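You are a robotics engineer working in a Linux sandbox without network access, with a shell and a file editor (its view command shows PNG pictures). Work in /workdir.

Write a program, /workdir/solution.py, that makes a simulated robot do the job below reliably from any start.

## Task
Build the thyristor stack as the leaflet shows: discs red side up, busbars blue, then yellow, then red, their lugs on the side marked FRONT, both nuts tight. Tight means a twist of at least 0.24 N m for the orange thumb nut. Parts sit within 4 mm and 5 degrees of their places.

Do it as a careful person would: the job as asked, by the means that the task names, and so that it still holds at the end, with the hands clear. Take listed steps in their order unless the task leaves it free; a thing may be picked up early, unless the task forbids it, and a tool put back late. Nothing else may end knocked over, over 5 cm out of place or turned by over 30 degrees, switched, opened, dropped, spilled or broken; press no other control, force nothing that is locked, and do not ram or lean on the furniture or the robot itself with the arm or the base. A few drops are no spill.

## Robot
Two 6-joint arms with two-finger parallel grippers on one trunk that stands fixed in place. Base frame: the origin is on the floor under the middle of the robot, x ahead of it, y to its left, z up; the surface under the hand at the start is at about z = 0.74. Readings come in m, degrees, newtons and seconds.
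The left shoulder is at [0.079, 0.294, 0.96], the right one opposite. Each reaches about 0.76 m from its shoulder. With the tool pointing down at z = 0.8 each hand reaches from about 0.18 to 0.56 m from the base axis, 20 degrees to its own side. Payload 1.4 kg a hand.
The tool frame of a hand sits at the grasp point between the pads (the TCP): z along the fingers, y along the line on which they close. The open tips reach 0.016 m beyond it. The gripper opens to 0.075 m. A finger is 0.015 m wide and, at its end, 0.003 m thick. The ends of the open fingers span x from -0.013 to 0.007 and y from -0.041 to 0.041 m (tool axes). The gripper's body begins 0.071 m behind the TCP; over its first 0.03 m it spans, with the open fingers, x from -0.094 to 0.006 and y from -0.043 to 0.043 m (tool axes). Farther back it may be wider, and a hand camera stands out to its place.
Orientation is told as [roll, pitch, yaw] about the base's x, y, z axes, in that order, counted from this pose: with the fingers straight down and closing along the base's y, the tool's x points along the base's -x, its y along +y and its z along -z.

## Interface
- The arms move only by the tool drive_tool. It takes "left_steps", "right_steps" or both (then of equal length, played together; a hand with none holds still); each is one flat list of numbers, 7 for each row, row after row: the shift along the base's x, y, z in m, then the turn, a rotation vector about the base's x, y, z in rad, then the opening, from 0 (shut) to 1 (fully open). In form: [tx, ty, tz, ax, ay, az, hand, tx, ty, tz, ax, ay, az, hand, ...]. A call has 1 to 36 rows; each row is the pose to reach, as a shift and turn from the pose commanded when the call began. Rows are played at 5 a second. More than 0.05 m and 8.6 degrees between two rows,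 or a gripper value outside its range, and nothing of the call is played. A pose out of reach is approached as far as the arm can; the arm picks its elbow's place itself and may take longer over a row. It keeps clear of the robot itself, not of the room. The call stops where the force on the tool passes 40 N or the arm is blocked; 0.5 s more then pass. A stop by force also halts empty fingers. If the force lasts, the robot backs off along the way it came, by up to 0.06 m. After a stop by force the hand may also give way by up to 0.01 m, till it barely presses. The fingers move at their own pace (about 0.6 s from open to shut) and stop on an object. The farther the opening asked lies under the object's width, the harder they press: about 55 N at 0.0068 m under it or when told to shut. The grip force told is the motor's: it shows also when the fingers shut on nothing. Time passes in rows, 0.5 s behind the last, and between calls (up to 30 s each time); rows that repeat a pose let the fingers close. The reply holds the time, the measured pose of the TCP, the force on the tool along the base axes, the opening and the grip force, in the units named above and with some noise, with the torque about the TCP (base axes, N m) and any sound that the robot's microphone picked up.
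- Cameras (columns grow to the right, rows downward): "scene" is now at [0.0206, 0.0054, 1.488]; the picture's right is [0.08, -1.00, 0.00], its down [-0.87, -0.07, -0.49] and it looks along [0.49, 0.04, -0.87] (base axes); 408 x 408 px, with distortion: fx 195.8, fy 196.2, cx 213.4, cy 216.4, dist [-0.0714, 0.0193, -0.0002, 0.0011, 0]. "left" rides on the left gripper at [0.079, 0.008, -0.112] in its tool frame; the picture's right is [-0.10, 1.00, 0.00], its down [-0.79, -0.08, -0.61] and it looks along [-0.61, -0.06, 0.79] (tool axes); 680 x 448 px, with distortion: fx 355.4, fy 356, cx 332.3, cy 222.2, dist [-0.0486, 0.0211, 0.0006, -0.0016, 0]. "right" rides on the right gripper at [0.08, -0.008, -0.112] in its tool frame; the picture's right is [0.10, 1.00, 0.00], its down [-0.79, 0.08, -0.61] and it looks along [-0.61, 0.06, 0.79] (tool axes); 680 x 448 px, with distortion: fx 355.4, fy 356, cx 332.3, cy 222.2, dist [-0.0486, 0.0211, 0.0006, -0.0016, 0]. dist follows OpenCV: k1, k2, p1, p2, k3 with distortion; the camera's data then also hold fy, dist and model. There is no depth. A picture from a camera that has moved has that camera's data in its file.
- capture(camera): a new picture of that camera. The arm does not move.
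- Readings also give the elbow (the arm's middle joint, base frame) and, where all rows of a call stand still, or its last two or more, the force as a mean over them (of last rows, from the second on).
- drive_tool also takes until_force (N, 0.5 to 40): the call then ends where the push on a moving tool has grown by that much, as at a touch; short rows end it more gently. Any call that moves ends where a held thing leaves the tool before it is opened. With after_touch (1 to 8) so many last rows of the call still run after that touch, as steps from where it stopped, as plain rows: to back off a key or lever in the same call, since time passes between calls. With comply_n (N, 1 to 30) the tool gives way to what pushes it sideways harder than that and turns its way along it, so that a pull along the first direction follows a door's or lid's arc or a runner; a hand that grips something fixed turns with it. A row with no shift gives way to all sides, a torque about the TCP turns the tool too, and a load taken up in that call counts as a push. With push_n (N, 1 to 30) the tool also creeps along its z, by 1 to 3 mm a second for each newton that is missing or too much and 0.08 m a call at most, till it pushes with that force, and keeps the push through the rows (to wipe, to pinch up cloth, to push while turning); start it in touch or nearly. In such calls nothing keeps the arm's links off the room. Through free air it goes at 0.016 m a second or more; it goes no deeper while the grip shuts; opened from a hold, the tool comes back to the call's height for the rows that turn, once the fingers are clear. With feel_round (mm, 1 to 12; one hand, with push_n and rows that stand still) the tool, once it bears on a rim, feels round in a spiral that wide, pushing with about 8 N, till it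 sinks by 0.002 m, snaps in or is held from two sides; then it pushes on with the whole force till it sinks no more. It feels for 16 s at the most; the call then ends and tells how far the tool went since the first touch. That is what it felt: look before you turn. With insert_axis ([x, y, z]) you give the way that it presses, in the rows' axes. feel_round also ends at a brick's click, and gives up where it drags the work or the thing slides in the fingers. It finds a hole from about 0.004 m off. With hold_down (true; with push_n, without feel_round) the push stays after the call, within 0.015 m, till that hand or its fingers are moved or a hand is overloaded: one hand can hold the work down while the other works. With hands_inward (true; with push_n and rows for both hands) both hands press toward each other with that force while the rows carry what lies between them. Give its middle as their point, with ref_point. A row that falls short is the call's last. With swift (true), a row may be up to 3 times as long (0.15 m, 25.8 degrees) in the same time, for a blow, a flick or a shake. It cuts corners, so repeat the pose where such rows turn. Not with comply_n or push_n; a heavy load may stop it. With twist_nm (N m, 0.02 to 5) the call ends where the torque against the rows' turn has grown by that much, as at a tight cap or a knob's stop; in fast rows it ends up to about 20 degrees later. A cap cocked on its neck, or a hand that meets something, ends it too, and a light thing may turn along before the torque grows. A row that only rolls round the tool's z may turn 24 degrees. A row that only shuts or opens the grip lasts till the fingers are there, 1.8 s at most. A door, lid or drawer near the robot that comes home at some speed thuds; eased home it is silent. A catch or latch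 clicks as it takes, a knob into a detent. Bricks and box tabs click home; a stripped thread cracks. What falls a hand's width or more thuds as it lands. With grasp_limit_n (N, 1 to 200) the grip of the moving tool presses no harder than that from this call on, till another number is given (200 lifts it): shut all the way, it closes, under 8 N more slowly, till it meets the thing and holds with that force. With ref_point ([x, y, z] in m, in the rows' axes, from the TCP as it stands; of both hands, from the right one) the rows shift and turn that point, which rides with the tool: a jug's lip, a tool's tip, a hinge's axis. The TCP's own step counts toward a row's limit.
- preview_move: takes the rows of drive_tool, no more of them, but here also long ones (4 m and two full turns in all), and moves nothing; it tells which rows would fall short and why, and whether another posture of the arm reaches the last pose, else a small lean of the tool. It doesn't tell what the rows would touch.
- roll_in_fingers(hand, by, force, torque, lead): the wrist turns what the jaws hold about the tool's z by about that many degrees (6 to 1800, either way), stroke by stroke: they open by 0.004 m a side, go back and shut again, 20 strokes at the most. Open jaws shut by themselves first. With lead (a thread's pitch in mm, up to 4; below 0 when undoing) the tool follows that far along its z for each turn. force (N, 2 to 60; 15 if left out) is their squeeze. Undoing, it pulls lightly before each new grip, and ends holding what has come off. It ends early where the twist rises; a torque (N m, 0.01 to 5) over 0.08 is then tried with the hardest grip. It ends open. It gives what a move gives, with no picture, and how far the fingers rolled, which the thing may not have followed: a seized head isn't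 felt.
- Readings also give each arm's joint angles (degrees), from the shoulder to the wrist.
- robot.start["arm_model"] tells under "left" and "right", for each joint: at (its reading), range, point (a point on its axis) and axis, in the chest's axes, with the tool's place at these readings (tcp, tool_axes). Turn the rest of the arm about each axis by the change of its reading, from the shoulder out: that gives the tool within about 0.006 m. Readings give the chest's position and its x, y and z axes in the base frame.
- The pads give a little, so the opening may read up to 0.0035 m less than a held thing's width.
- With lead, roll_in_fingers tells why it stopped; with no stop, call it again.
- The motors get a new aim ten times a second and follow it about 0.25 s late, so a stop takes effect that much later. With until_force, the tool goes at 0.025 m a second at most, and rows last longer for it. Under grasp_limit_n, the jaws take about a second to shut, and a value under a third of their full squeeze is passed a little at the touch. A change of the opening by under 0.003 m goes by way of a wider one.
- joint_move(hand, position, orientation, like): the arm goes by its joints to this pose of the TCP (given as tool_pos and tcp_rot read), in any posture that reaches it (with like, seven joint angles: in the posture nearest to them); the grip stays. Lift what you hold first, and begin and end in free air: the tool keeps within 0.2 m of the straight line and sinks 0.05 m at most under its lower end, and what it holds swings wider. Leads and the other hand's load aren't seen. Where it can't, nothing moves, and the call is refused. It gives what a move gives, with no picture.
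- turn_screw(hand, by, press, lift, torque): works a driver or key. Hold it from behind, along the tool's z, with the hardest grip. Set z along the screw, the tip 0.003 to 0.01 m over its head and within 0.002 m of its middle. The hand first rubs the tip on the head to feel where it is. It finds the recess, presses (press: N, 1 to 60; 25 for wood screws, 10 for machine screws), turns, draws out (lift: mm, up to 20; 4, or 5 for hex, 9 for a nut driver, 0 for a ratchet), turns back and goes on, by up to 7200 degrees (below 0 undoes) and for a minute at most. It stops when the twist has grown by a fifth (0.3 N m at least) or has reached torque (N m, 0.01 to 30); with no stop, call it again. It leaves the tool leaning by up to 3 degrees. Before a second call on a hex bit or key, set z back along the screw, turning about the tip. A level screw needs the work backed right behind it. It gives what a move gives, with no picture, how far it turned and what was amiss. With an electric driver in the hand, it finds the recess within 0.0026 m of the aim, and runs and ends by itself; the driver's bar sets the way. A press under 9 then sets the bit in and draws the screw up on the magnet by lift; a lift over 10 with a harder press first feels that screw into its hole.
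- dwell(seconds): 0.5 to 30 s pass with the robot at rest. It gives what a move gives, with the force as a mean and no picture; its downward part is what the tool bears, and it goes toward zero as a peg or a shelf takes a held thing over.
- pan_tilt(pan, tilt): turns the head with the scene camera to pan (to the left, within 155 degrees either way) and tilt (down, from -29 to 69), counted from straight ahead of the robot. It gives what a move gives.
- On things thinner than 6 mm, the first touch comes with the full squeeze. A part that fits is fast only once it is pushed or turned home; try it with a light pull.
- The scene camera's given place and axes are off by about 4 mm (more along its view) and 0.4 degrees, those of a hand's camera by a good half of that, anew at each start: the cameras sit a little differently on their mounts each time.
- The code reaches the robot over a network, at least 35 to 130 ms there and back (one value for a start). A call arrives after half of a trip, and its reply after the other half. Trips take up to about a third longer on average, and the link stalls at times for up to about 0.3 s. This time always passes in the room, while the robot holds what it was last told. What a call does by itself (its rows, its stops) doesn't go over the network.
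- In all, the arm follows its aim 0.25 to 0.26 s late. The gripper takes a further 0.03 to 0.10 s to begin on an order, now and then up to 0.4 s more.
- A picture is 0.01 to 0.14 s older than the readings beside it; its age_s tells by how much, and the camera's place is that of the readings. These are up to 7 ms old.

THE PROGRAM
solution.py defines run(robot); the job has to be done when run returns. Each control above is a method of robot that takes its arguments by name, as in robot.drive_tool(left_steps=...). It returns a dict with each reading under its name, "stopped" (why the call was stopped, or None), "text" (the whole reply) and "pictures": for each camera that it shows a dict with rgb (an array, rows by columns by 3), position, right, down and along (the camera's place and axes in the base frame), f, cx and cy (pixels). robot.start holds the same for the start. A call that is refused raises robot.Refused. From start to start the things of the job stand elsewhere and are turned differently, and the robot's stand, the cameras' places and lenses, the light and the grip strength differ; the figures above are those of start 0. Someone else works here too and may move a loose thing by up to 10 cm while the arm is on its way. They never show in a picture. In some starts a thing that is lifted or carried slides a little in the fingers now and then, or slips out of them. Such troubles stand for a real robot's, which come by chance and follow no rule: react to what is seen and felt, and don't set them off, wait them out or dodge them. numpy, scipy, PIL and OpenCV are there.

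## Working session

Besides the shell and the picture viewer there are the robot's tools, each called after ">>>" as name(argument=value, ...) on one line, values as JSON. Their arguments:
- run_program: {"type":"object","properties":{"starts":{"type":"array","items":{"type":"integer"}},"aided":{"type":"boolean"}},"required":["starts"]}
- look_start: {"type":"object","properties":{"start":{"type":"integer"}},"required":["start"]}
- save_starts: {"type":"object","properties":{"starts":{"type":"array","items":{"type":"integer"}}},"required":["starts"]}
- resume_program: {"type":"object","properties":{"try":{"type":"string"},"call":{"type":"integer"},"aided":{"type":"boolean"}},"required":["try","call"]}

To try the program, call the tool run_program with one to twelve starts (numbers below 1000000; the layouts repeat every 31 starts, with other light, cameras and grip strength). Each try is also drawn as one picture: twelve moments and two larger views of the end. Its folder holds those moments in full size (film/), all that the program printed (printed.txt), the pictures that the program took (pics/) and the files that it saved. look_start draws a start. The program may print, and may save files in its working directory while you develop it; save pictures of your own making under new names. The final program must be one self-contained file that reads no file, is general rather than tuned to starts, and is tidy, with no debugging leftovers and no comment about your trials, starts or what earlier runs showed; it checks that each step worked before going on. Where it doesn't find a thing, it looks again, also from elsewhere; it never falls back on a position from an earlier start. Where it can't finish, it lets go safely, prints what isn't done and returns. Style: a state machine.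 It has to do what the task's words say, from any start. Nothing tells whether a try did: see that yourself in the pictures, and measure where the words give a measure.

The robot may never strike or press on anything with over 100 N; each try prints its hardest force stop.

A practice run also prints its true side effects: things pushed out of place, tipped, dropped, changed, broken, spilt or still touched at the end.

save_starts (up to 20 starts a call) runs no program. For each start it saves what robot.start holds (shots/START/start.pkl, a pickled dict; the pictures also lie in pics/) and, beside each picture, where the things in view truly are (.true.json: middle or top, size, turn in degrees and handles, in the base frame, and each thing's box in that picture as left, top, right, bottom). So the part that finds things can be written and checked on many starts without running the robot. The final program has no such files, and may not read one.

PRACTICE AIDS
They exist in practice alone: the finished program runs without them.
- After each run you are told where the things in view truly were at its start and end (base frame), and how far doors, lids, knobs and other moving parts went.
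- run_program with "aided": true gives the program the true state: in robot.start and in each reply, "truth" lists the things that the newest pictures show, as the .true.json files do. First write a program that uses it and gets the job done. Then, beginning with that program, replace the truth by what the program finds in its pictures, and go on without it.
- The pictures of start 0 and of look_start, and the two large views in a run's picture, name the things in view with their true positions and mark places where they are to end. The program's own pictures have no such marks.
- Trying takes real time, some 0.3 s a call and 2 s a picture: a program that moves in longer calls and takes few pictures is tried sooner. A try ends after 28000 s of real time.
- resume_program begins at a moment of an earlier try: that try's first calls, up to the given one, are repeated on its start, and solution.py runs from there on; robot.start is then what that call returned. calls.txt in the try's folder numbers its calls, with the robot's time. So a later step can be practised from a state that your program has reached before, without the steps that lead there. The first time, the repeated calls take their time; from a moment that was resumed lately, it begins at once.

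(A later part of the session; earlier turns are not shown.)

```bash
cd /workdir; sed -n 1,300p src/m_*.py
```

```text
# ---------------------------------------------------------------- the job

NUT = 'thumb nut'
LEAFLET = ['insulator', 'blue busbar', 'cooling block', 'disc', 'yellow busbar', 'cooling block', 'disc',
           'red busbar', 'cooling block', 'insulator', 'clamp bar', NUT, NUT]
PRESS = 4.0
PITCH, LEAD_IN = 1.25 * MM, 5 * MM
LIGHT_GRIP, FIRM_GRIP, FULL_GRIP = 10, 35, 200
SNUG, TIGHT = 0.22, 0.42
MOST_FAILURES = 8


class Job:
    """A state machine: each state does one step, checks it, and names the next state."""

    def __init__(self, robot):
        self.robot, self.belief = robot, Belief()
        self.shapes = {shape.name: shape for shape in (
            foot_shape(), disc_shape(), block_shape(), insulator_shape(), bar_shape(), nut_shape(),
            busbar_shape('blue', -22), busbar_shape('yellow', 0), busbar_shape('red', 22), rest_shape())}
        self.arms = left, right = [Arm(robot, self.belief, side) for side in ('left', 'right')]
        left.partner, right.partner = right, left
        stock = [shape for name, shape in self.shapes.items() for _ in range(LEAFLET.count(name) or 1)]
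        self.room = Room(self.belief, stock, np.array([arm.hand.place[:3, 3] for arm in self.arms]))
        self.eyes, self.planner = Eyes(self.belief, self.room), Planner(self.room, self.arms)
        self.foot, self.stack, self.to_tighten, self.move = self.room.things[0], [], [], None
        self.views = self.regrips = self.failures = 0
        for arm in self.arms:
            self.eyes.calibrate(arm, arm.picture)

    # ------------------------------------------------------------ helpers

    def travel(self, arm, goal, opening=None):
        """Bring an arm to a pose through free air, slowly where it is tight."""
        opening = arm.opening if arm.held else arm.asked if opening is None else opening
        tight = self.planner.gaps(arm, goal[None], opening)[0] < CLEAR
        entry = self.planner.way_out(arm, goal, opening) if tight else goal
        if length(arm.aimed(), entry) > 0.02 or abs(opening - arm.opening) > 3 * MM:
            arm.follow(self.planner.route(arm, entry, opening), 0.6 if arm.held else 1.0,
                       opening=None if arm.held else opening)
        if tight:
            arm.settle(entry, 3 * MM, tries=2)
            arm.follow([goal], 0.3)

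    def make_way(self, arm, work):
        """Send the other arm home if it stands near the poses that this one will work in."""
        busy = balls(arm.hand.frames(arm.hand.joints(np.array(work))[0]))
        if apart(arm.partner.balls(), busy)[0] < 2 * FAR:
            self.travel(arm.partner, arm.partner.home, 0.0)

    def watch(self, arm, points, work):
        """Let the other hand's camera look at some points while this arm works in some poses."""
        others = self.room.others(self.move.thing)
        self.travel(arm.partner, self.planner.viewpoint(arm.partner, points, others, work), 0.0)

    def inspect(self, arm, points, **how):
        """Send the other arm home, and bring this one's camera to where it sees some points."""
        self.travel(arm.partner, arm.partner.home, 0.0)
        self.travel(arm, self.planner.viewpoint(arm, points, self.room.others(), **how), 0.0)

    def seat(self):
        """The frame that the next part is laid by, its place in that frame, and the height it comes down from."""
        foot, shape = self.foot, self.shapes[LEAFLET[len(self.stack) - 1]]
        if shape.name == NUT:
            taken = self.stack[-1].shape.name == NUT
            return foot, shift(-np.sign(self.stack[-1].T[0, 3]) * ROD_X if taken else -ROD_X, 0, ROD_TOP), 7 * MM
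        if not shape.symmetry:
            return self.stack[-1], shift(z=self.stack[-1].shape.height), 7 * MM
        height = sum(thing.shape.height for thing in self.stack)
        return foot, shift(z=height), ROD_TOP + 4 * MM - height

    def hold(self, move):
        """The thing now rides with the hand; it may slide, and swing about the line between the pads."""
        arm, G = move.arm, move.grip
        swing = np.r_[np.cross(carry(G, PAD)[0], G[:3, 1]), G[:3, 1]] * 3 * DEG
        slack = adjoint(G) * [2 * MM, 0.5 * MM, 2 * MM, 0.8 * DEG, 0, 0.8 * DEG]
        self.belief.put(move.thing, inv(G), np.c_[slack, swing], arm.hand)
        move.thing.slack = 3 * np.c_[slack, swing]
        arm.held, arm.hand.load, arm.gripped = move.thing, move.thing.shape.weight, arm.opening
        arm.load_point = carry(inv(G), move.thing.shape.middle[None])

    def raise_clear(self, arm):
        """Lift the held thing over its neighbours, or off the rods."""
        thing = arm.held
        place = (inv(self.foot.world()) @ thing.world())[:3, 3]
        if thing.shape.symmetry and norm(place[:2]) < 15 * MM:
            height = ROD_TOP + 15 * MM - place[2]
        else:
            height = np.clip(TABLE + 0.3 - thing.world()[2, 3], 0, HOVER + 10 * MM)
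        poses = shift(z=np.linspace(0, max(height, 0), 9)) @ arm.aimed()
        reached = np.logical_and.accumulate(arm.hand.joints(poses, DEG, 8 * DEG)[1]).sum()
        arm.follow([poses[max(reached - 1, 0)]], 0.25, force=thing.shape.weight * EZ)

    def release(self, arm, T, sigma, parent=None):
        """The held thing now lies at T."""
        thing, arm.held, arm.hand.load = arm.held, None, 0.0
        thing.slack = None
        self.belief.put(thing, T, thing.free(sigma), parent)

    def let_go(self, arm, T, sigma, parent=None):
        """Hand the weight over, open the fingers a little and draw back."""
        opening = opened(self.move.width, TO_LEAVE)
        self.release(arm, T, sigma, parent)
        arm.play(np.tile(arm.aim, (5, 1)), [arm.asked] * 3 + [opening] * 2, force=0 * EZ)
        arm.follow([self.planner.way_out(arm, arm.aimed(), opening)], 0.3)

    def withdraw(self, arm):
        """Let go of whatever is between the fingers, and back out of a tight place."""
        opening = opened(arm.opening, TO_LEAVE) if arm.asked < arm.opening - 2 * MM else arm.asked
        arm.play(np.tile(arm.aim, (4, 1)), opening, force=0 * EZ, grasp_limit_n=FULL_GRIP)
        if self.planner.gaps(arm, arm.aimed()[None], opening)[0] < FAR:
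            arm.follow([self.planner.way_out(arm, arm.aimed(), opening)], 0.3)

    def wiggle(self, arm, place, radius):
        """Let the held thing rub round a place, so that it finds its way in."""
        k = np.arange(1, 25)
        size = radius * np.sin(np.pi * k / 24).clip(0) ** 0.7
        twist = turn(2, 0.6 * size / ROD_X * np.sin(0.55 * k) * (arm.held.shape.symmetry > 0))
        poses = place @ shift(size * np.cos(0.9 * k), size * np.sin(0.9 * k)) @ twist @ inv(arm.held.T)
        arm.play(arm.hand.joints(poses)[0])

    # ------------------------------------------------------------ states: finding things

    def head_pictures(self):
        yield self.robot.capture(camera='scene')['pictures']['scene']
        for pan in (0, 30, -30):
            self.robot.pan_tilt(pan=pan, tilt=58)
            yield self.robot.capture(camera='scene')['pictures']['scene']

    def survey(self):
        """Measure the bench with the head camera, and again when the arms are out of its way."""
        eyes = self.eyes
        if not eyes.find_mat(self.robot.start['pictures']['scene']) and not any(map(eyes.find_mat, self.head_pictures())):
            raise Trouble('the bench is not seen')
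        for arm in self.arms:
            homes = shift(0.26, arm.sign * np.arange(0.36, 0.15, -0.04), 1.02) @ tool_axes(0.0, 10 * DEG)
            gaps = self.room.from_walls(balls(arm.hand.frames(arm.hand.joints(homes)[0]))) - BALL_RADII
            arm.home = homes[np.minimum(gaps.min(1), 40 * MM).argmax()]
            self.travel(arm, arm.home, 0.0)
        for data in self.head_pictures():
            if eyes.find_mat(data) and eyes.find_leaflet(data):
                break
        self.room.search_anew()
        return self.search

    def search(self):
        """Look at one more part of the bench, till all is found or all is seen. At first each hand looks twice."""
        room, lost = self.room, self.room.lost()
        if not (lost and room.unseen.max() > 0) and (self.stack or self.views >= 4):
            self.views = 0
            return self.choose if self.stack else self.read_foot
        last = lost[0].middle() if lost and self.stack else room.patches.mean(0) * [1, 0, 1]
        arm = sorted(self.arms, key=lambda arm: -np.sign(last[1]) * arm.sign)[self.views // 2 % 2]
        cost = norm(room.patches[:, :2] - last[:2]) + 0.7 * norm(room.patches - arm.hand.place[:3, 3])
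        cost += (room.unseen <= 0) - 0.15 * room.unseen
        distances = norm(room.patches - room.patches[cost.argmin()])
        self.views += 1
        room.unseen -= distances < 0.06
        self.inspect(arm, room.patches[distances < 0.16] + 0.025 * EZ, above=0.22 if self.foot.lost() else 0.06)
        self.eyes.look_round(arm)
        return self.search

    def read_foot(self):
        """The front of the foot is its lettered side: the near one, unless that is blank."""
        foot = self.foot
        if foot.lost():
            raise Trouble('the foot is not found')
        face = np.stack(grid(spaced(-56, 56, 1), [-38], spaced(5, 11, 1)), 1) * MM
        arm = min(self.arms, key=lambda arm: (inv(foot.T) @ arm.hand.place)[1, 3])
        self.inspect(arm, carry(foot.T, face[::29]), above=0.05, facing=-foot.T[:3, 1])
        lettered = self.eyes.lettered(arm, carry(foot.T, face)) if foot in self.eyes.look(arm) else None
        if lettered is None:
            raise Trouble('the side of the foot is not seen')
        if not lettered:
            self.belief.put(foot, foot.T @ turn(2, np.pi), spread(2, 0.2, 0.15, 2))
        self.stack.append(foot)
        return self.choose

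    # ------------------------------------------------------------ states: stacking

    def leaves(self, part, things):
        """The ways to hold a part at its seat, among some things."""
        base, place, lift = self.seat()
        seat, shape = base.world() @ place, part.shape
        if shape.name == NUT:
            return self.planner.wrenches(part, seat)
        return self.planner.holds(part, seat, TO_LEAVE, lift, things, not shape.symmetry)

    def make_room(self, part):
        """A move of a loose thing that is in the way of the hand at the seat, or else at the part."""
        points, ideal = carry(part.world(), part.shape.corners), self.leaves(part, self.stack)
        if ideal and not self.leaves(part, self.room.others(part)):
            tool = ideal[0].place @ part.shape.grips[ideal[0].grip][0]
            points = carry(tool, ideal[0].arm.gripper.corners(0.0)[1])
            points = points[points[:, 2] < points[:, 2].min() + 25 * MM]
        loose = [thing for thing in self.room.others(part, *self.stack) if thing.shape.grips]
        for thing in sorted(loose, key=lambda thing: norm(points - thing.middle()).min())[:3]:
            move = self.planner.put_away(thing, points) or self.planner.haul(thing)
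            if move:
                return move

    def choose(self):
        """Plan the next move of the part that the leaflet asks for."""
        if not self.stack or self.room.lost() and self.room.unseen.max() > 0:
            return self.search
        if self.foot.lost():
            raise Trouble('the foot is not found')
        if self.to_tighten:
            return self.reach_nut
        if len(self.stack) > len(LEAFLET):
            return self.finish
        name = LEAFLET[len(self.stack) - 1]
        parts = [thing for thing in self.room.others(*self.stack) if thing.shape.name == name]
        parts = [part for part in parts if part.parent is self.foot] or parts
        if not parts:
            raise Trouble(f'the {name} is not found')
        self.eyes.moved = False
        self.move = (cheapest(self.planner.transfer(part, self.leaves(part, self.room.others(part)), 2 + 3 * self.regrips)
                              for part in parts)
                     or cheapest(self.planner.haul(part) for part in parts if not self.planner.takes(part))
                     or cheapest(map(self.make_room, parts)))
        if self.move is None:
            raise Trouble(f'no way was found to bring the {name} to the stack')
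        return self.haul if isinstance(self.move, Haul) else self.fetch

    def as_planned(self, arm, thing, tool):
        """Look from over a thing: it must be seen, and nothing may have been moved since the plan was made."""
        seen = thing in self.eyes.look(arm)
        if not seen and thing.parent is None and not thing.lost():
            if self.failures:
                self.room.lose(thing)
            raise Trouble(f'the {thing.shape.name} is not seen')
        return not thing.lost() and not self.eyes.moved and length(arm.aimed(), tool(HOVER)) < 1.2

    def haul(self):
        """Dip the shut fingertips into a hole of a thing that lies too far off, and pull it nearer."""
        _, thing, arm, twin, hook, way = self.move

        def tool(height):
            return shift(z=height) @ thing.world() @ twin @ hook

        self.make_way(arm, [tool(0), shift(*way) @ tool(0.1)])
        self.travel(arm, tool(HOVER), 0.0)
        if not self.as_planned(arm, thing, tool):
            return self.choose
        arm.settle(tool(12 * MM), 2 * MM, tries=3)
        self.eyes.look(arm)
        arm.settle(tool(7 * MM), 1.2 * MM)
        arm.load_point, start = PAD, tool(0)
        arm.follow([start], 0.15)
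        arm.exert(-PRESS * EZ)
        before = carry(arm.hand.world(), PAD)[0]
        arm.follow([shift(*way) @ start], 0.15, force=0.6 * (PRESS + thing.shape.weight) * way / norm(way) - PRESS * EZ)
        arm.aim = arm.hand.q
        arm.exert(0 * EZ)
        gone = (carry(arm.hand.world(), PAD)[0] - before) * [1, 1, 0]
        self.belief.put(thing, trailed(thing.world() @ twin, gone) @ inv(twin), spread(8, 0.3, 0.3, 15))
        arm.follow([self.planner.way_out(arm, arm.aimed(), 0.0)], 0.3)
        self.eyes.look(arm)
        return self.choose

    def fetch(self):
        move = self.move
        arm, thing = move.arm, move.thing

        def tool(height):
            return shift(z=height) @ thing.world() @ move.grip

        self.make_way(arm, [tool(0), tool(0.1), move.goal @ move.grip, shift(z=0.1) @ move.goal @ move.grip])
        self.travel(arm, tool(HOVER), opened(move.width, TO_TAKE))
        if not self.as_planned(arm, thing, tool):
            return self.choose
        surprise = length(arm.aimed(), tool(HOVER))
        arm.settle(tool(HOVER - 10 * MM), 2 * MM, tries=3)
        if surprise > 0.07:
            self.eyes.look(arm)
        arm.follow([tool(1.5 * MM)], 0.25)
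        arm.settle(tool(0), 1.5 * MM, tries=3)
        arm.fingers(0.0)
        if not -5 * MM < arm.opening - move.width < 2.5 * MM:
            raise Trouble(f'the fingers missed the {thing.shape.name}')
        self.hold(move)
        self.raise_clear(arm)
        self.eyes.look(arm)
        return self.bring if move.final else self.set_aside

    def set_aside(self):
        """Put the held thing down on the bench, to be taken with another grip."""
        move = self.move
        arm, thing = move.arm, move.thing
        tool = move.goal @ move.grip
        droop = max(move.goal[2, 3] - carry(tool @ thing.T, thing.shape.corners)[:, 2].min(), 0)
        self.make_way(arm, [tool, shift(z=0.1) @ tool])
        self.travel(arm, shift(z=HOVER + droop) @ tool)
        arm.settle(shift(z=12 * MM + droop) @ tool, 3 * MM, tries=2)
        arm.follow([shift(z=-2 * MM) @ tool], 0.15)
        self.let_go(arm, move.goal, spread(3, 0.3, 0.3, 3))
        self.eyes.look(arm)
        self.regrips += 1
        return self.choose
```

```bash
cd /workdir; sed -n 301,560p src/m_*.py; cat src/z_run.py
```

```text
    def bring(self):
        """Carry the held part over its seat, with the other hand's camera watching."""
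        move, (base, place, lift) = self.move, self.seat()
        arm, thing = move.arm, move.thing
        self.place = inv(base.world()) @ move.goal
        self.place[:2, 3] = place[:2, 3]
        if thing.shape.symmetry:
            self.place = place @ turn(2, np.pi * round(yaw_of(self.place) / np.pi))
        places = shift(z=np.array([lift, 0, lift / 2, lift + 0.04])) @ base.world() @ self.place
        points = np.vstack([*carry(places[[0, 0, 1]], thing.shape.clumps[::3, 0]),
                            carry(places[0], HOLES - 0.02 * EZ)])
        work = places @ inv(thing.T)
        work = np.concatenate([work, [arm.aimed(), self.planner.way_out(arm, work[1], arm.opening)]])
        if thing.shape.name == NUT:
            turns = self.planner.stroke(arm, thing, places[1], move.grip)[0]
            work = np.concatenate([work, places[1] @ turns @ move.grip])
        self.watch(arm, points, work)
        self.travel(arm, shift(z=12 * MM) @ work[0])
        return self.thread if thing.shape.name == NUT else self.lower

    def over_seat(self, height):
        return shift(z=height) @ self.seat()[0].world() @ self.place

    def marks(self):
        return HOLES if self.move.thing.shape.symmetry else HOLES * 0.3

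    def short_of(self, height):
        """How far the held part hangs above a height over its seat."""
        return (carry(self.move.thing.world(), self.marks()) - carry(self.over_seat(height), self.marks()))[:, 2].max()

    def line_up(self):
        lift, arm, thing = self.seat()[2], self.move.arm, self.move.thing
        for height, tolerance in ((lift + 5 * MM, 2 * MM), (lift, 0.8 * MM)):
            seen = self.eyes.look(arm.partner) + self.eyes.look(arm)
            if self.foot not in seen or length(thing.world(), self.over_seat(height)) > 2:
                raise Trouble('the stack is not seen under the part')
            arm.settle(self.over_seat(height) @ inv(thing.T), tolerance, carry(thing.T, self.marks()))

    def sink(self, height, allowed, pace):
        """Let the held part down to a height over its seat, working it in where it catches."""
        arm, thing = self.move.arm, self.move.thing
        arm.follow([self.over_seat(height) @ inv(thing.T)], pace)
        for radius in (2 * MM, 4 * MM):
            if self.short_of(height) > allowed:
                self.wiggle(arm, self.over_seat(height), radius)
        if self.short_of(height) > allowed:
            self.eyes.look(arm.partner)
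            self.eyes.look(arm)
            if self.short_of(height) > allowed:
                raise Trouble(f'the {thing.shape.name} does not go down')

    def lower(self):
        """Line the part up with its seat, let it down, and let go."""
        lift = self.seat()[2]
        self.line_up()
        for height, pace in ((lift - 12 * MM, 0.12), (lift - 45 * MM, 0.2)):
            if height > 5 * MM:
                self.sink(height, 4 * MM, pace)
        self.sink(-2.5 * MM, 4 * MM, 0.2 if lift > 20 * MM else 0.12)
        if not self.move.thing.shape.symmetry:
            self.wiggle(self.move.arm, self.over_seat(-2.5 * MM), 2.5 * MM)
        self.let_go(self.move.arm, self.seated(), spread(1.5, 1.5, 2, 2), self.foot)
        self.belief.loosen(self.foot, spread(0.5, 0, 0, 0.5))
        return self.check

    def seated(self):
        base, level, _ = self.seat()
        return inv(self.foot.world()) @ base.world() @ level @ turn(2, yaw_of(self.place))

    def check(self):
        """See that the part sits in its place; if it does not, it will be taken up again."""
        arm, thing = self.move.arm, self.move.thing
        seen = self.eyes.look(arm) + self.eyes.look(arm.partner)
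        for viewer in (arm, arm.partner):
            if thing not in seen:
                self.inspect(viewer, carry(thing.world(), thing.shape.spots[:, :3] + thing.shape.spots[:, 3:6] * MM))
                seen = self.eyes.look(viewer)
        if thing not in seen and np.mean(np.equal(*self.eyes.colours(arm.partner, thing)).tolist() + [0]) < 0.3:
            self.room.lose(thing)
            raise Trouble(f'the {thing.shape.name} is not on the stack')
        off = inv(self.seated()) @ thing.T
        if norm(off[:2, 3]) > 3.5 * MM or abs(off[2, 3]) > 2 * MM or off[2, 2] < np.cos(3.5 * DEG):
            raise Trouble(f'the {thing.shape.name} does not sit in its place')
        return self.done_with(thing)

    def done_with(self, thing):
        self.stack.append(thing)
        self.regrips = self.failures = self.strokes = self.planner.whim = 0
        return self.choose

    # ------------------------------------------------------------ states: the nuts

    def thread(self):
        """Slip the held nut over its rod, and turn it until a light pull shows that the thread has taken it."""
        (foot, place, _), arm, nut = self.seat(), self.move.arm, self.move.thing
        self.line_up()
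        self.sink(-LEAD_IN - 3 * MM, 5.5 * MM, 0.1)
        arm.exert(-0.7 * EZ)
        start = self.over_seat(-LEAD_IN)
        turns = self.planner.stroke(arm, nut, start, self.move.grip)[0]
        arm.play(arm.hand.joints(start @ turns @ inv(nut.T))[0], grasp_limit_n=LIGHT_GRIP)
        arm.play(np.tile(arm.aim, (6, 1)), force=1.8 * EZ, grasp_limit_n=FULL_GRIP)
        rise = self.short_of(-LEAD_IN)
        arm.exert(0 * EZ)
        if rise > LEAD_IN:
            raise Trouble('the thread did not take the nut')
        self.let_go(arm, shift(z=-LEAD_IN) @ place, spread(0.3, 1, 0.3, 0), foot)
        self.to_tighten.append(nut)
        return self.done_with(nut)

    def reach_nut(self):
        """Put the open fingers round a nut on its rod, with the other hand's camera watching."""
        nut, bar = self.to_tighten[0], self.stack[LEAFLET.index('clamp bar') + 1]
        holds = self.planner.wrenches(nut, self.rod_place(nut))
        if not holds:
            raise Trouble('no hand can turn the nut')
        arm, (grip, width, cost) = holds[0].arm, nut.shape.grips[holds[0].grip]
        self.move = Move(cost, nut, arm, grip, width, nut.world(), True, holds[0])
        self.turns = self.planner.stroke(arm, nut, self.rod_place(nut), grip)[0]
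        work = self.on_nut(self.turns[::-1])
        points = np.vstack([carry(thing.world(), thing.shape.clumps[:, 0]) for thing in (nut, nut, bar)])
        self.watch(arm, points, np.concatenate([work, [arm.aimed(), shift(z=0.05) @ work[-1]]]))
        self.travel(arm, shift(z=HOVER) @ work[-1], opened(width, TO_TAKE))
        self.eyes.look(arm.partner)
        self.eyes.look(arm)
        arm.follow([self.on_nut(self.turns[0])], 0.2)
        arm.load_point = PAD
        return self.run_down

    def rod_place(self, nut):
        return self.foot.world() @ shift(np.sign(nut.T[0, 3]) * ROD_X, 0, nut.T[2, 3])

    def on_nut(self, turns):
        return self.rod_place(self.move.thing) @ turns @ self.move.grip

    def twist(self, turns, grip, torque):
        """Take hold of the nut, turn it, let go and go back. Tells how far it turned if it came to a stop."""
        arm, opening = self.move.arm, opened(self.move.width, 11 * MM)
        arm.settle(self.on_nut(turns[0]), 2 * MM, tries=2)
        arm.fingers(0.0, grasp_limit_n=grip)
        if not -5 * MM < arm.opening - self.move.width < 2.5 * MM:
            raise Trouble('the fingers missed the nut')
        start = arm.hand.world()
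        stop = arm.play(arm.hand.joints(self.on_nut(turns[1:]))[0], twist_nm=torque)
        turned = -step_between(start, arm.hand.world())[5]
        self.move.thing.T = shift(z=-PITCH * turned / (2 * np.pi)) @ self.move.thing.T
        self.belief.loosen(self.foot, spread(0.2, 0, 0, 0.2))
        self.strokes += 1
        arm.fingers(opening, grasp_limit_n=FULL_GRIP)
        back = self.turns[0] @ turn(2, np.linspace(-turned, 0, int(abs(turned) / NOTCH) + 2))
        arm.play(arm.hand.joints(self.on_nut(back))[0])
        return turned if stop else None

    def run_down(self):
        """A few quick strokes, with a grip so light that it slips when the nut meets the clamp bar."""
        nut, bar_top = self.move.thing, sum(thing.shape.height for thing in self.stack if thing.shape.name != NUT)
        if self.strokes > 90:
            raise Trouble('the nut does not come tight')
        for _ in range(3):
            if self.twist(self.turns, LIGHT_GRIP, SNUG) is not None or nut.T[2, 3] < bar_top - 0.5 * MM:
                nut.T[2, 3] = max(nut.T[2, 3], bar_top - 0.5 * MM)
                return self.tighten
        self.eyes.look(self.move.arm.partner)
        return self.run_down

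    def tighten(self):
        """Turn slowly with a firm grip up to the torque; a second go must find the nut tight already."""
        arm, nut = self.move.arm, self.move.thing
        slowly = self.turns[0] @ turn(2, -np.arange(37) * 0.8 * DEG)
        for _ in range(3):
            turned = self.twist(slowly, FIRM_GRIP, TIGHT)
            if turned is None:
                break
            if turned < 6 * DEG:
                arm.follow([self.planner.way_out(arm, arm.aimed(), arm.opening)], 0.3)
                self.eyes.look(arm.partner)
                self.to_tighten.remove(nut)
                return self.choose
        return self.run_down

    # ------------------------------------------------------------ states: troubles and the end

    def react(self, trouble):
        print(f'Trouble: {trouble}.')
        self.failures += 1
        self.planner.whim = min(self.failures, 3)
        return self.recover if self.failures <= MOST_FAILURES else self.give_up

    def recover(self):
        """Back out of a step that went wrong. A part in the hand gets another go, or is put down to be taken anew."""
        if not len(self.room.patches):
            return self.survey
        for arm in self.arms:
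            if arm.dropped():
                return self.after_drop
            if arm.held:
                self.raise_clear(arm)
                self.eyes.look(arm)
                if self.failures > 1:
                    self.travel(arm.partner, arm.partner.home, 0.0)
                if self.move.final and self.failures % 3 and not self.foot.lost():
                    return self.bring
                self.move = self.planner.put_back(self.move) or self.move
                return self.bring if self.move.final else self.set_aside
        for arm in self.arms:
            self.withdraw(arm)
        for arm in sorted(self.arms, key=lambda arm: length(arm.aimed(), arm.home)):
            self.travel(arm, arm.home, 0.0)
        if self.room.lost():
            self.room.search_anew()
        return self.choose

    def after_drop(self):
        """A part has slipped out. Over its seat it may have fallen into place; otherwise it must be sought."""
        arm, thing = self.move.arm, self.move.thing
        over_seat = self.move.final and norm((thing.world() - self.move.goal)[:2, 3]) < 12 * MM
        if over_seat and thing.shape.name != NUT:
            self.release(arm, self.seated(), spread(3, 2, 4, 3), self.foot)
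            self.withdraw(arm)
            return self.check
        self.release(arm, thing.world(), np.zeros(6))
        self.room.lose(thing)
        self.withdraw(arm)
        return self.choose

    def give_up(self):
        """Put down what is held, draw back, and tell what is left undone."""
        for arm in [arm for arm in self.arms if arm.home is not None]:
            with suppress(Trouble):
                if arm.held and not arm.dropped():
                    self.raise_clear(arm)
                    self.move = self.planner.put_back(self.move) or self.move._replace(final=True)
                    if not self.move.final:
                        self.set_aside()
            with suppress(Trouble):
                if arm.held and not arm.dropped():
                    poses = shift(z=-np.arange(60) * 5 * MM) @ arm.aimed()
                    arm.follow([poses[np.argmin(self.planner.gaps(arm, poses) > 2 * MM)]], 0.2)
            with suppress(Trouble):
                arm.held = None
                self.withdraw(arm)
                self.travel(arm, arm.home)
        missing = LEAFLET[max(len(self.stack) - 1, 0):]
        print(f'Not done. Not on the stack: {", ".join(missing) or "nothing"}. '
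              f'Nuts not tight: {missing.count(NUT) + len(self.to_tighten)}.')

    def finish(self):
        for arm in self.arms:
            self.travel(arm, arm.home)
        print('The stack is built, and both nuts are tight.')
def run(robot):
    job = Job(robot)
    state = job.survey
    while state:
        try:
            state = state()
        except Trouble as trouble:
            state = job.react(trouble)
```

```bash
cd /workdir; cat dev/build.py dev/hooks.py dev/dbg.py dev/det.py dev/ed.py dev/mock.py
```

```text
import sys,glob
# build.py [KEY=value ...] [extra.py]
opt=dict(RESUME='None',STOP_AT='99',VERBOSE='0',MAX_TROUBLES='6');extra=[]
for a in sys.argv[1:]:
    if '=' in a: k,v=a.split('=',1);opt[k]=repr(glob.glob('/workdir/runs/%s*'%v)[0]) if k=='RESUME' else v
    else: extra.append(open(a).read())
src='\n\n'.join(open(f).read().strip('\n')+'\n' for f in sorted(glob.glob('/workdir/src/[a-y]_*.py')))
open('/workdir/solution.py','w').write(src+open('/workdir/dev/hooks.py').read()+open('/workdir/dev/dbg.py').read()+''.join('%s=%s\n'%kv for kv in opt.items())+'\n'.join(extra))
print(opt)

# ======== development hooks
import pickle,io,os,time,glob,json,traceback
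np.set_printoptions(precision=1,suppress=True,linewidth=220)
class Spy:
    def __init__(s,robot,n=0):
        s.r=robot;s.n=n;s.start=robot.start;s.Refused=robot.Refused;s.truth=[];s.last=None
    def __getattr__(s,name):
        f=getattr(s.r,name)
        def call(**kw):
            s.n+=1;r=f(**kw)
            if name=='capture': s.truth=r.get('truth') or []
            else: s.last=r
            for k in r:
                if 'out of reach' in k: log(JOB,'  !!',k,r[k])
            if r.get('stopped'): log(JOB,'  STOP',r['stopped'])
            t=r.get('text','')
            for key in('ound','hear','thud','click','crack'):
                i=t.find(key)
                if i>=0 and name!='capture': log(JOB,'  !!',t[max(0,i-10):i+70].replace('\n',' '));break
            return r
        return call
LOGFILE=[]
def log(job,*a):
    line=' '.join(map(str,('#%d'%job.robot.n,*a)));LOGFILE.append(line+'\n')
    if a[0] in('TROUBLE','FINISH','GIVE_UP'): print(line,flush=True)
def BENCH(job): return job.foot.T if not job.foot.lost() else turn(2,-135*DEG)
JOB=None
def truth_err(job,thing):
    c=thing.middle() if 'busbar' in thing.shape.name else carry(thing.world(),np.array([[0,0,thing.shape.middle[2]]]))[0]
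    ts=[t for t in job.robot.truth if truth_name(t)==thing.shape.name]
    if not ts: return ''
    t=min(ts,key=lambda t:norm(t['centre']-c));return 'true-est %s tilt %s'%((t['centre']-c)@BENCH(job)[:3,:3]*1e3,t['tilt'])+(' z %s yaw %s'%(t['foot_top_z'][0],t['yaw']) if 'nut' in t['name'] else '')
_look=Eyes.look
def look(self,arm):
    job=JOB;fits={};_fit=Eyes.fit
    def fit(s,a,thing,*k,**kw):
        fits[thing]=_fit(s,a,thing,*k,**kw);return fits[thing]
    lost=set(job.room.lost());Eyes.fit=fit;before=arm.hand.frames(arm.hand.q)[6];q=arm.hand.q
    try: seen=_look(self,arm)
    finally: Eyes.fit=_fit
    im=canvas(arm.picture)
    for f in fits.values():
        if f.count: draw_fit(im,arm.picture,f)
    cv2.imwrite('dbg_%03d.jpg'%job.robot.n,im[::-1,::-1],[1,85])
    th=job.move.thing if job.move else None
    o=' '.join('%s!%.2f/%d/%.0f'%(t.shape.name[:4],f.share,f.count,f.surprise) for t,f in fits.items() if t not in seen and f.count>=20)
    x=''
    if th in fits: x='| %s %.2f/%d/%.0f %s'%(th.shape.name[:4],fits[th].share,fits[th].count,fits[th].surprise,truth_err(job,th))
    if th is not None and th.parent is job.move.arm.hand: x+=' inhand %s'%(step_between(np.eye(4),job.move.grip@th.T)*U)
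    x+=''.join(' LOST '+t.shape.name for t in set(job.room.lost())-lost)
    log(job,' look',arm.side[0],'seen',len(seen),'innov %.1f'%(norm(arm.hand.frames(q)[6][:3,3]-before[:3,3])*1e3),o,x)
    return seen
Eyes.look=look
_find=Eyes.find
def find(self,arm,thing):
    a=thing.world();r=_find(self,arm,thing)
    if r: log(JOB,' found',thing.shape.name,'moved %.0f'%(norm((thing.world()-a)[:2,3])*1e3) if a[2,3]>0 else '',truth_err(JOB,thing))
    return r
Eyes.find=find
_settle=Arm.settle
def settle(self,T,tol,*a,**k):
    n=JOB.robot.n;m=_settle(self,T,tol,*a,**k)
    if VERBOSE: log(JOB,' settle',self.side[0],'%d calls miss %.1f'%(JOB.robot.n-n,m*1e3),'trim',self.trim/DEG)
    return m
Arm.settle=settle
_follow=Arm.follow
def follow(self,way,pace=1.0,**k):
    _follow(self,way,pace,**k)
    if VERBOSE: log(JOB,' follow',self.side[0],len(way),'miss',(self.hand.world()[:3,3]-way[-1][:3,3])@BENCH(JOB)[:3,:3]*1e3,'dq',(self.hand.q-self.aim)/DEG)
Arm.follow=follow
_play=Arm.play;PLAYS=[]
def play(self,joints,*a,**k):
    q0=self.hand.q;r=_play(self,joints,*a,**k)
    PLAYS.append(dict(n=JOB.robot.n,side=self.side,q0=q0,q=self.hand.q,aim=self.aim,cmd=unchain(inv(self.hand.place)@self.command),trim=self.trim,lead=self.lead,rows=len(joints),held=self.held and self.held.shape.name,give=self.give(self.aim,self.force),force=self.force,op=self.opening))
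    return r
Arm.play=play
_wiggle=Job.wiggle
def wiggle(self,arm,place,radius):
    a=(inv(place)@arm.held.world());_wiggle(self,arm,place,radius);b=(inv(place)@arm.held.world())
    log(self,' wiggle %.1f'%(radius*1e3),step_between(np.eye(4),a)*U,'->',step_between(np.eye(4),b)*U)
Job.wiggle=wiggle
_twist=Job.twist
def twist(self,turns,grip,torque):
    arm=self.move.arm;info=[];pl=arm.play
    def play(joints,*a,**k):
        r=pl(joints,*a,**k);L=self.robot.last
        if 'twist_nm' in k and L: info.append('lag %s F %s T %s op %.1f/%.0fN'%(step_between(arm.aimed(),arm.hand.world())*U,L[arm.side+'_ft_force'],L[arm.side+'_ft_torque'],arm.opening*1e3,L[arm.side+'_grip_force']))
        return r
    arm.play=play
    try: r=_twist(self,turns,grip,torque)
    finally: del arm.play
    log(self,' twist',grip,'z %.1f'%(self.move.thing.T[2,3]*1e3),r and round(r/DEG,1),*info);return r
Job.twist=twist
def lean_of(g): return round(np.degrees(np.arctan2(g[:2,2]@-g[:2,0]/max(norm(g[:2,0]),1e-9),-g[2,2])))
def describe(job):
    m=job.move;B=inv(BENCH(job));f=lambda T:'%s/%.0f'%(((B@T)[:2,3]*1e3).round(),yaw_of(B@T)/DEG)
    if isinstance(m,Haul): return '%s %s cost %.1f from %s to %s joints %s'%(m.thing.shape.name,m.arm.side,m.cost,f(m.thing.world()),f(trailed(m.thing.world()@m.twin,m.way)),m.arm.hand.joints(m.thing.world()@m.twin@m.tool)[0]/DEG)
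    return '%s %s cost %.1f lean %d at %s w%.0f from %s to %s'%(m.thing.shape.name,m.arm.side,m.cost,lean_of(m.grip),(carry(m.grip,PAD)[0]*1e3).round(),m.width*1e3,f(m.thing.world()),'STACK tilt %.0f z %.0f'%(np.degrees(np.arccos(min(1,m.goal[2,2]))),(m.goal[2,3]-TABLE)*1e3) if m.final else f(m.goal))
def persistent(job):
    ids={id(job.robot):'robot'};objs={'robot':job.robot}
    for k,v in list(job.shapes.items())+[(a.side,a.gripper) for a in job.arms]+[(k,v) for k,v in globals().items() if isinstance(v,type) and v.__module__==Job.__module__]:
        ids[id(v)]=k;objs[k]=v
    return ids,objs
def save(job,state):
    ids,_=persistent(job)
    class P(pickle.Pickler):
        def persistent_id(s,o): return ids.get(id(o))
    pics=[a.picture for a in job.arms]
    for a in job.arms:
        p=Picture.__new__(Picture);p.__dict__={k:v for k,v in a.picture.__dict__.items() if np.size(v)<100};a.picture=p
    with open('ck_%03d_%s.pkl'%(job.robot.n,state.__name__),'wb') as f: P(f).dump((job.__dict__,state.__name__))
    for a,p in zip(job.arms,pics): a.picture=p
def load(robot,path):
    job=Job.__new__(Job);objs=dict(robot=robot,left=Gripper(1),right=Gripper(-1),**SHAPES)
    class Up(pickle.Unpickler):
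        def persistent_load(s,k): return objs[k] if k in objs else globals()[k]
    job.__dict__,name=Up(open(path,'rb')).load();return job,getattr(job,name)
def run(robot):
    global JOB,SHAPES
    SHAPES=all_shapes();t0=time.time()
    if RESUME:
        spy=Spy(robot,int(os.path.basename(RESUME).split('_')[1]));job,state=load(spy,RESUME)
    else:
        job=Job(Spy(robot));state=job.survey
    JOB=job;troubles=0
    if 'experiment' in globals(): state=experiment(job,state)
    while state:
        log(job,state.__name__.upper(),'%.0fs'%(time.time()-t0),describe(job) if state.__name__ in('fetch','haul') else '')
        if job.robot.n and hasattr(job,state.__name__): save(job,state)
        if state.__name__=='choose' and len(job.stack)>STOP_AT: break
        try: state=state()
        except Trouble as e:
            log(job,'TROUBLE',e);troubles+=1
            if troubles>MAX_TROUBLES: break
            state=job.react(e)
        except Exception:
            print(traceback.format_exc());break
    if PLAYS: pickle.dump(PLAYS,open('plays.pkl','wb'))
    if LOGFILE: open('log.txt','w').write(''.join(LOGFILE))
np.set_printoptions(precision=2,suppress=True,linewidth=200)
U=np.array([1e3]*3+[1/DEG]*3)
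def truth_pose(t):
    T=turn(2,t['yaw']*DEG);T[:3,3]=np.array(t['centre'])-T[:3,:3]@[0,-.0178 if 'tipped' in t['name'] else 0,0];T[2,3]=t['foot_top_z'][0];return T
def truth_name(t):
    n=t['name']
    return n.replace('-tipped','') if 'tipped' in n else {'stack foot':'foot','brown insulator':'insulator','disc thyristor':'disc','orange thumb nut':'thumb nut'}.get(n,n)
def canvas(pic,sc=2): return cv2.resize(np.clip(pic.rgb,0,255).astype(np.uint8)[:,:,::-1],None,fx=sc,fy=sc,interpolation=cv2.INTER_CUBIC)
def dots(im,uv,col,sc=2,r=13):
    for u in uv:
        if abs(u).max()<5000: cv2.circle(im,tuple(np.int32(((u+.5)*sc-.5)*16)),r,col,-1,16,4)
def draw_fit(im,pic,f,sc=2):
    if f.count:
        uv=pic.project(carry(f.T,f.edges[:,:3]));dots(im,uv[f.matched],(0,255,0),sc);dots(im,uv[~f.matched],(255,0,255),sc)
def merged_truth(n):
    out=[]
    for f in sorted(glob.glob(f'/workdir/shots/{n}/pics/*.true.json')):
        for t in json.load(open(f))['things']:
            if not any(u['name']==t['name'] and np.linalg.norm(np.subtract(t['centre'],u['centre']))<.01 for u in out): out.append(t)
    return out
def all_shapes():
    return {s.name:s for s in[foot_shape(),rest_shape(),block_shape(),insulator_shape(),disc_shape(),bar_shape(),nut_shape(),busbar_shape('blue',-22),busbar_shape('yellow',0),busbar_shape('red',22)]}
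def truth_pose(t):
    T=turn(2,t['yaw']*DEG);c=np.array(t['centre']);bus='tipped' in t['name']
    if t['tilt'] and bus:
        # the direction of the tilt is not told: take the one that best gives the told heights
        s=SHAPES[truth_name(t)];a=np.arange(72)*5*DEG;R=turn(2,a)@turn(0,t['tilt']*DEG)@turn(2,-a)@T
        R[:,:3,3]=c-R[:,:3,:3]@s.middle;z=carry(R,s.corners)[:,:,2];zb=carry(R,box_corners(s.corners.min(0),s.corners.max(0)))[:,:,2]
        return R[(abs(z.min(1)-t['foot_top_z'][0])+abs(z.max(1)-t['foot_top_z'][1])).argmin()]
    T[:3,3]=c-T[:3,:3]@[0,-.0178 if bus else 0,0];T[2,3]=t['foot_top_z'][0];return T
# bench + detector on the start pictures:  det.py start...
exec(open('/workdir/dev/lib.py').read())
SHAPES=all_shapes()
class R:
    def __init__(s,n): s.start=pickle.load(open(f'/workdir/shots/{n}/start.pkl','rb'))
    def capture(s,camera): return s.start
_h=Gripper(1),Gripper(-1)
Gripper=lambda s:_h[s<0]
for k in 'foot rest block insulator disc bar nut'.split():
    sh=globals()[k+'_shape']();globals()[k+'_shape']=(lambda sh:lambda:sh)(sh)
busbar_shape=lambda c,x:SHAPES[c+' busbar']
np.set_printoptions(precision=0)
import os
if os.environ.get('V'):
    _c=Picture.candidates;_f=Eyes.fit
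    def c(s,shape,*a):
        r=_c(s,shape,*a)
        if os.environ['V'] in shape.name: print('   cand',shape.name,*['%.2f %s/%.0f'%(l,(inv(F)@T)[:2,3]*1e3,yaw_of(inv(F)@T)/DEG) for l,T in r])
        return r
    def f(s,arm,thing,*a,**k):
        r=_f(s,arm,thing,*a,**k)
        if k and os.environ['V'] in thing.shape.name: print('      fit %.2f/%d/%.0f'%(r.share,r.count,r.surprise))
        return r
    Picture.candidates=c;Eyes.fit=f
for n in list(map(int,sys.argv[1:])) or range(31):
    job=Job(R(n));tr=merged_truth(n);t0=time.time();room=job.room
    F=truth_pose(([t for t in tr if t['name']=='stack foot']+[dict(name='',centre=[.544,-.021,.83],yaw=-135,tilt=0,foot_top_z=[.74,.9])])[0])
    D=job.robot.start['pictures']['scene'];ok=job.eyes.find_mat(D);job.eyes.find_leaflet(D);room.search_anew()
    def bench(F):
        c=carry(inv(F)@room.mat.T,room.mat.shape.corners)[::2,:2];L=inv(F)@room.leaflet.T;M=inv(F)@room.mat.T;m=M[:2,3];c=c[np.argsort(np.arctan2(*(c-m).T[::-1]))]
        return 'mat %s yaw %.1f walls %d'%(np.r_[c[0],c[1]]*1e3,wrap(yaw_of(M),np.pi/2)/DEG,len(room.mat.shape.slabs))+(' no leaflet' if room.leaflet.lost() else ' leaflet %s/%.0f'%(L[:2,3]*1e3,yaw_of(L)/DEG))
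    print(n,ok and bench(F),*['true %s/%.0f'%((inv(F)@truth_pose(t))[:2,3]*1e3,yaw_of(inv(F)@truth_pose(t))/DEG) for t in tr if t['name']=='leaflet'],'%.1fs'%(time.time()-t0))
    ims=[]
    for a in job.arms:
        t0=time.time();job.eyes.look_round(a);ims.append((a,canvas(a.picture,1),time.time()-t0))
    errs=[];G=np.eye(4) if job.foot.lost() else F@inv(job.foot.T)
    for th in room.others():
        ts=[truth_pose(t) for t in tr if truth_name(t)==th.shape.name]
        if not ts: errs.append(th.shape.name[:4]+'?');continue
        W=G@th.T;T=min(ts,key=lambda T:norm((T-W)[:3,3]));e=norm((T-W)[:3,3])*1e3;y=abs(wrap(yaw_of(T)-yaw_of(W),th.shape.symmetry))/DEG if th.shape.symmetry else 0
        if e>5 or y>3: errs.append('%s %.0fmm/%.0f'%(th.shape.name[:5],e,y))
    print('    abs',(G@job.foot.T-job.foot.T)[:2,3]*1e3,'lost',[t.shape.name[:5] for t in room.lost()],'off',errs,'%.1fs %.1fs'%(ims[0][2],ims[1][2]),'' if job.foot.lost() else bench(job.foot.T),flush=True)
    if len(sys.argv)>1:
        for a,im,_ in ims:
            for th in room.others()+[room.mat,room.leaflet]:
                T=inv(a.eye.world())@th.T;e=a.picture.facing_edges(th.shape,T,Fingers.solids)
                dots(im,a.picture.project(carry(T,e[:,:3])),(0,255,255),1)
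        pal=np.array([(80,160,80),(0,0,0),(190,190,190),(200,150,80),(255,0,0),(0,255,255),(0,0,255),(0,140,255),(60,110,200),(30,50,100),(0,130,130),(150,200,240)],np.uint8)
        cv2.imwrite(f'/tmp/det_{n}_dbg.png',np.hstack([x[::-1,::-1] for a,im,_ in ims for x in(im,pal[a.picture.labels])]))
def sub(f,a,b,n=1):
    f=f if '/' in f else [x for x in __import__('glob').glob('/workdir/src/%s_*.py'%f)][0]
    s=open(f).read();assert s.count(a)>=1,(f,a);open(f,'w').write(s.replace(a,b) if n==0 else s.replace(a,b,n))
def cut(f,a,b,new):
    f=f if '/' in f else [x for x in __import__('glob').glob('/workdir/src/%s_*.py'%f)][0]
    s=open(f).read();i=s.index(a);j=s.index(b,i) if b else len(s);open(f,'w').write(s[:i]+new+s[j:])
# offline run of the planner with perfect execution:  mock.py start...
import sys,pickle,glob,subprocess,os
exec(open('/workdir/solution.py').read())
RESUME=None;VERBOSE=0
class Robot:
    class Refused(Exception): pass
    def __init__(s,n):
        s.start=pickle.load(open(f'/workdir/shots/{n}/start.pkl','rb'));s.start['truth']=merged_truth(n);s.state=dict(s.start)
        if n==12: s.start['truth'].append(dict(name='stack foot',centre=[.544,-.021,.83],yaw=-135,tilt=0,foot_top_z=[.74,.9]))
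    def capture(s,camera): return dict(truth=[])
    def drive_tool(s,**kw): return dict(s.state,stopped=None)
ROWS=[0]
def play(self,joints,opening=None,force=None,**o):
    JOB.robot.n+=1;ROWS[0]+=len(joints)
    assert self.hand.joints(self.hand.frames(joints)[:,6],0,5*DEG)[1].all(),'rows out of reach'
    self.aim=self.hand.q=joints[-1]
    if opening is not None:
        self.asked=self.opening=np.ravel(opening)[-1]
        m=JOB.move
        if self.asked==0 and m and m.arm is self and len(joints)==1 and hasattr(m,'grip') and length(self.aimed(),m.thing.world()@m.grip)<.2: self.opening=m.width
Arm.play=play
_p=play
def play(self,joints,opening=None,force=None,**o):
    _p(self,joints,opening,force)
    if o.get('grasp_limit_n',200)<200: self.opening=.031
    if o.get('twist_nm',0)>.3: self.aim=self.hand.q=joints[2];return 'twist'
Arm.play=play
def look(self,arm): JOB.robot.n+=1;return {t:1 for t in self.room.things}
Eyes.look=look
save=lambda *a:0
def log(job,*a):
    if a[0] in('FETCH','TROUBLE','FINISH','HAUL') or len(sys.argv)==2 and a[0].isupper(): print(' ',*a,flush=True)
_route=Planner.route
def route(self,arm,goal,opening):
    try: return _route(self,arm,goal,opening)
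    except Trouble:
        ends=np.array([arm.aimed(),goal]);B=inv(self.room.bench)
        print('   route fails: held',arm.held and arm.held.shape.name,'ends',(B@ends)[:,:3,3]*1e3,'gaps',self.gaps(arm,ends,opening)*1e3,'q',arm.hand.joints(ends)[0]/DEG,'apart',apart(balls(arm.hand.frames(arm.hand.joints(ends)[0])),arm.partner.balls())*1e3,'partner',(B@arm.partner.aimed())[:3,3]*1e3);raise
Planner.route=route
for n in map(int,sys.argv[1:]):
    print('start',n);ROWS[0]=0;run(Robot(n));print('  calls',JOB.robot.n,'rows',ROWS[0],'stack',len(JOB.stack)-1)
```

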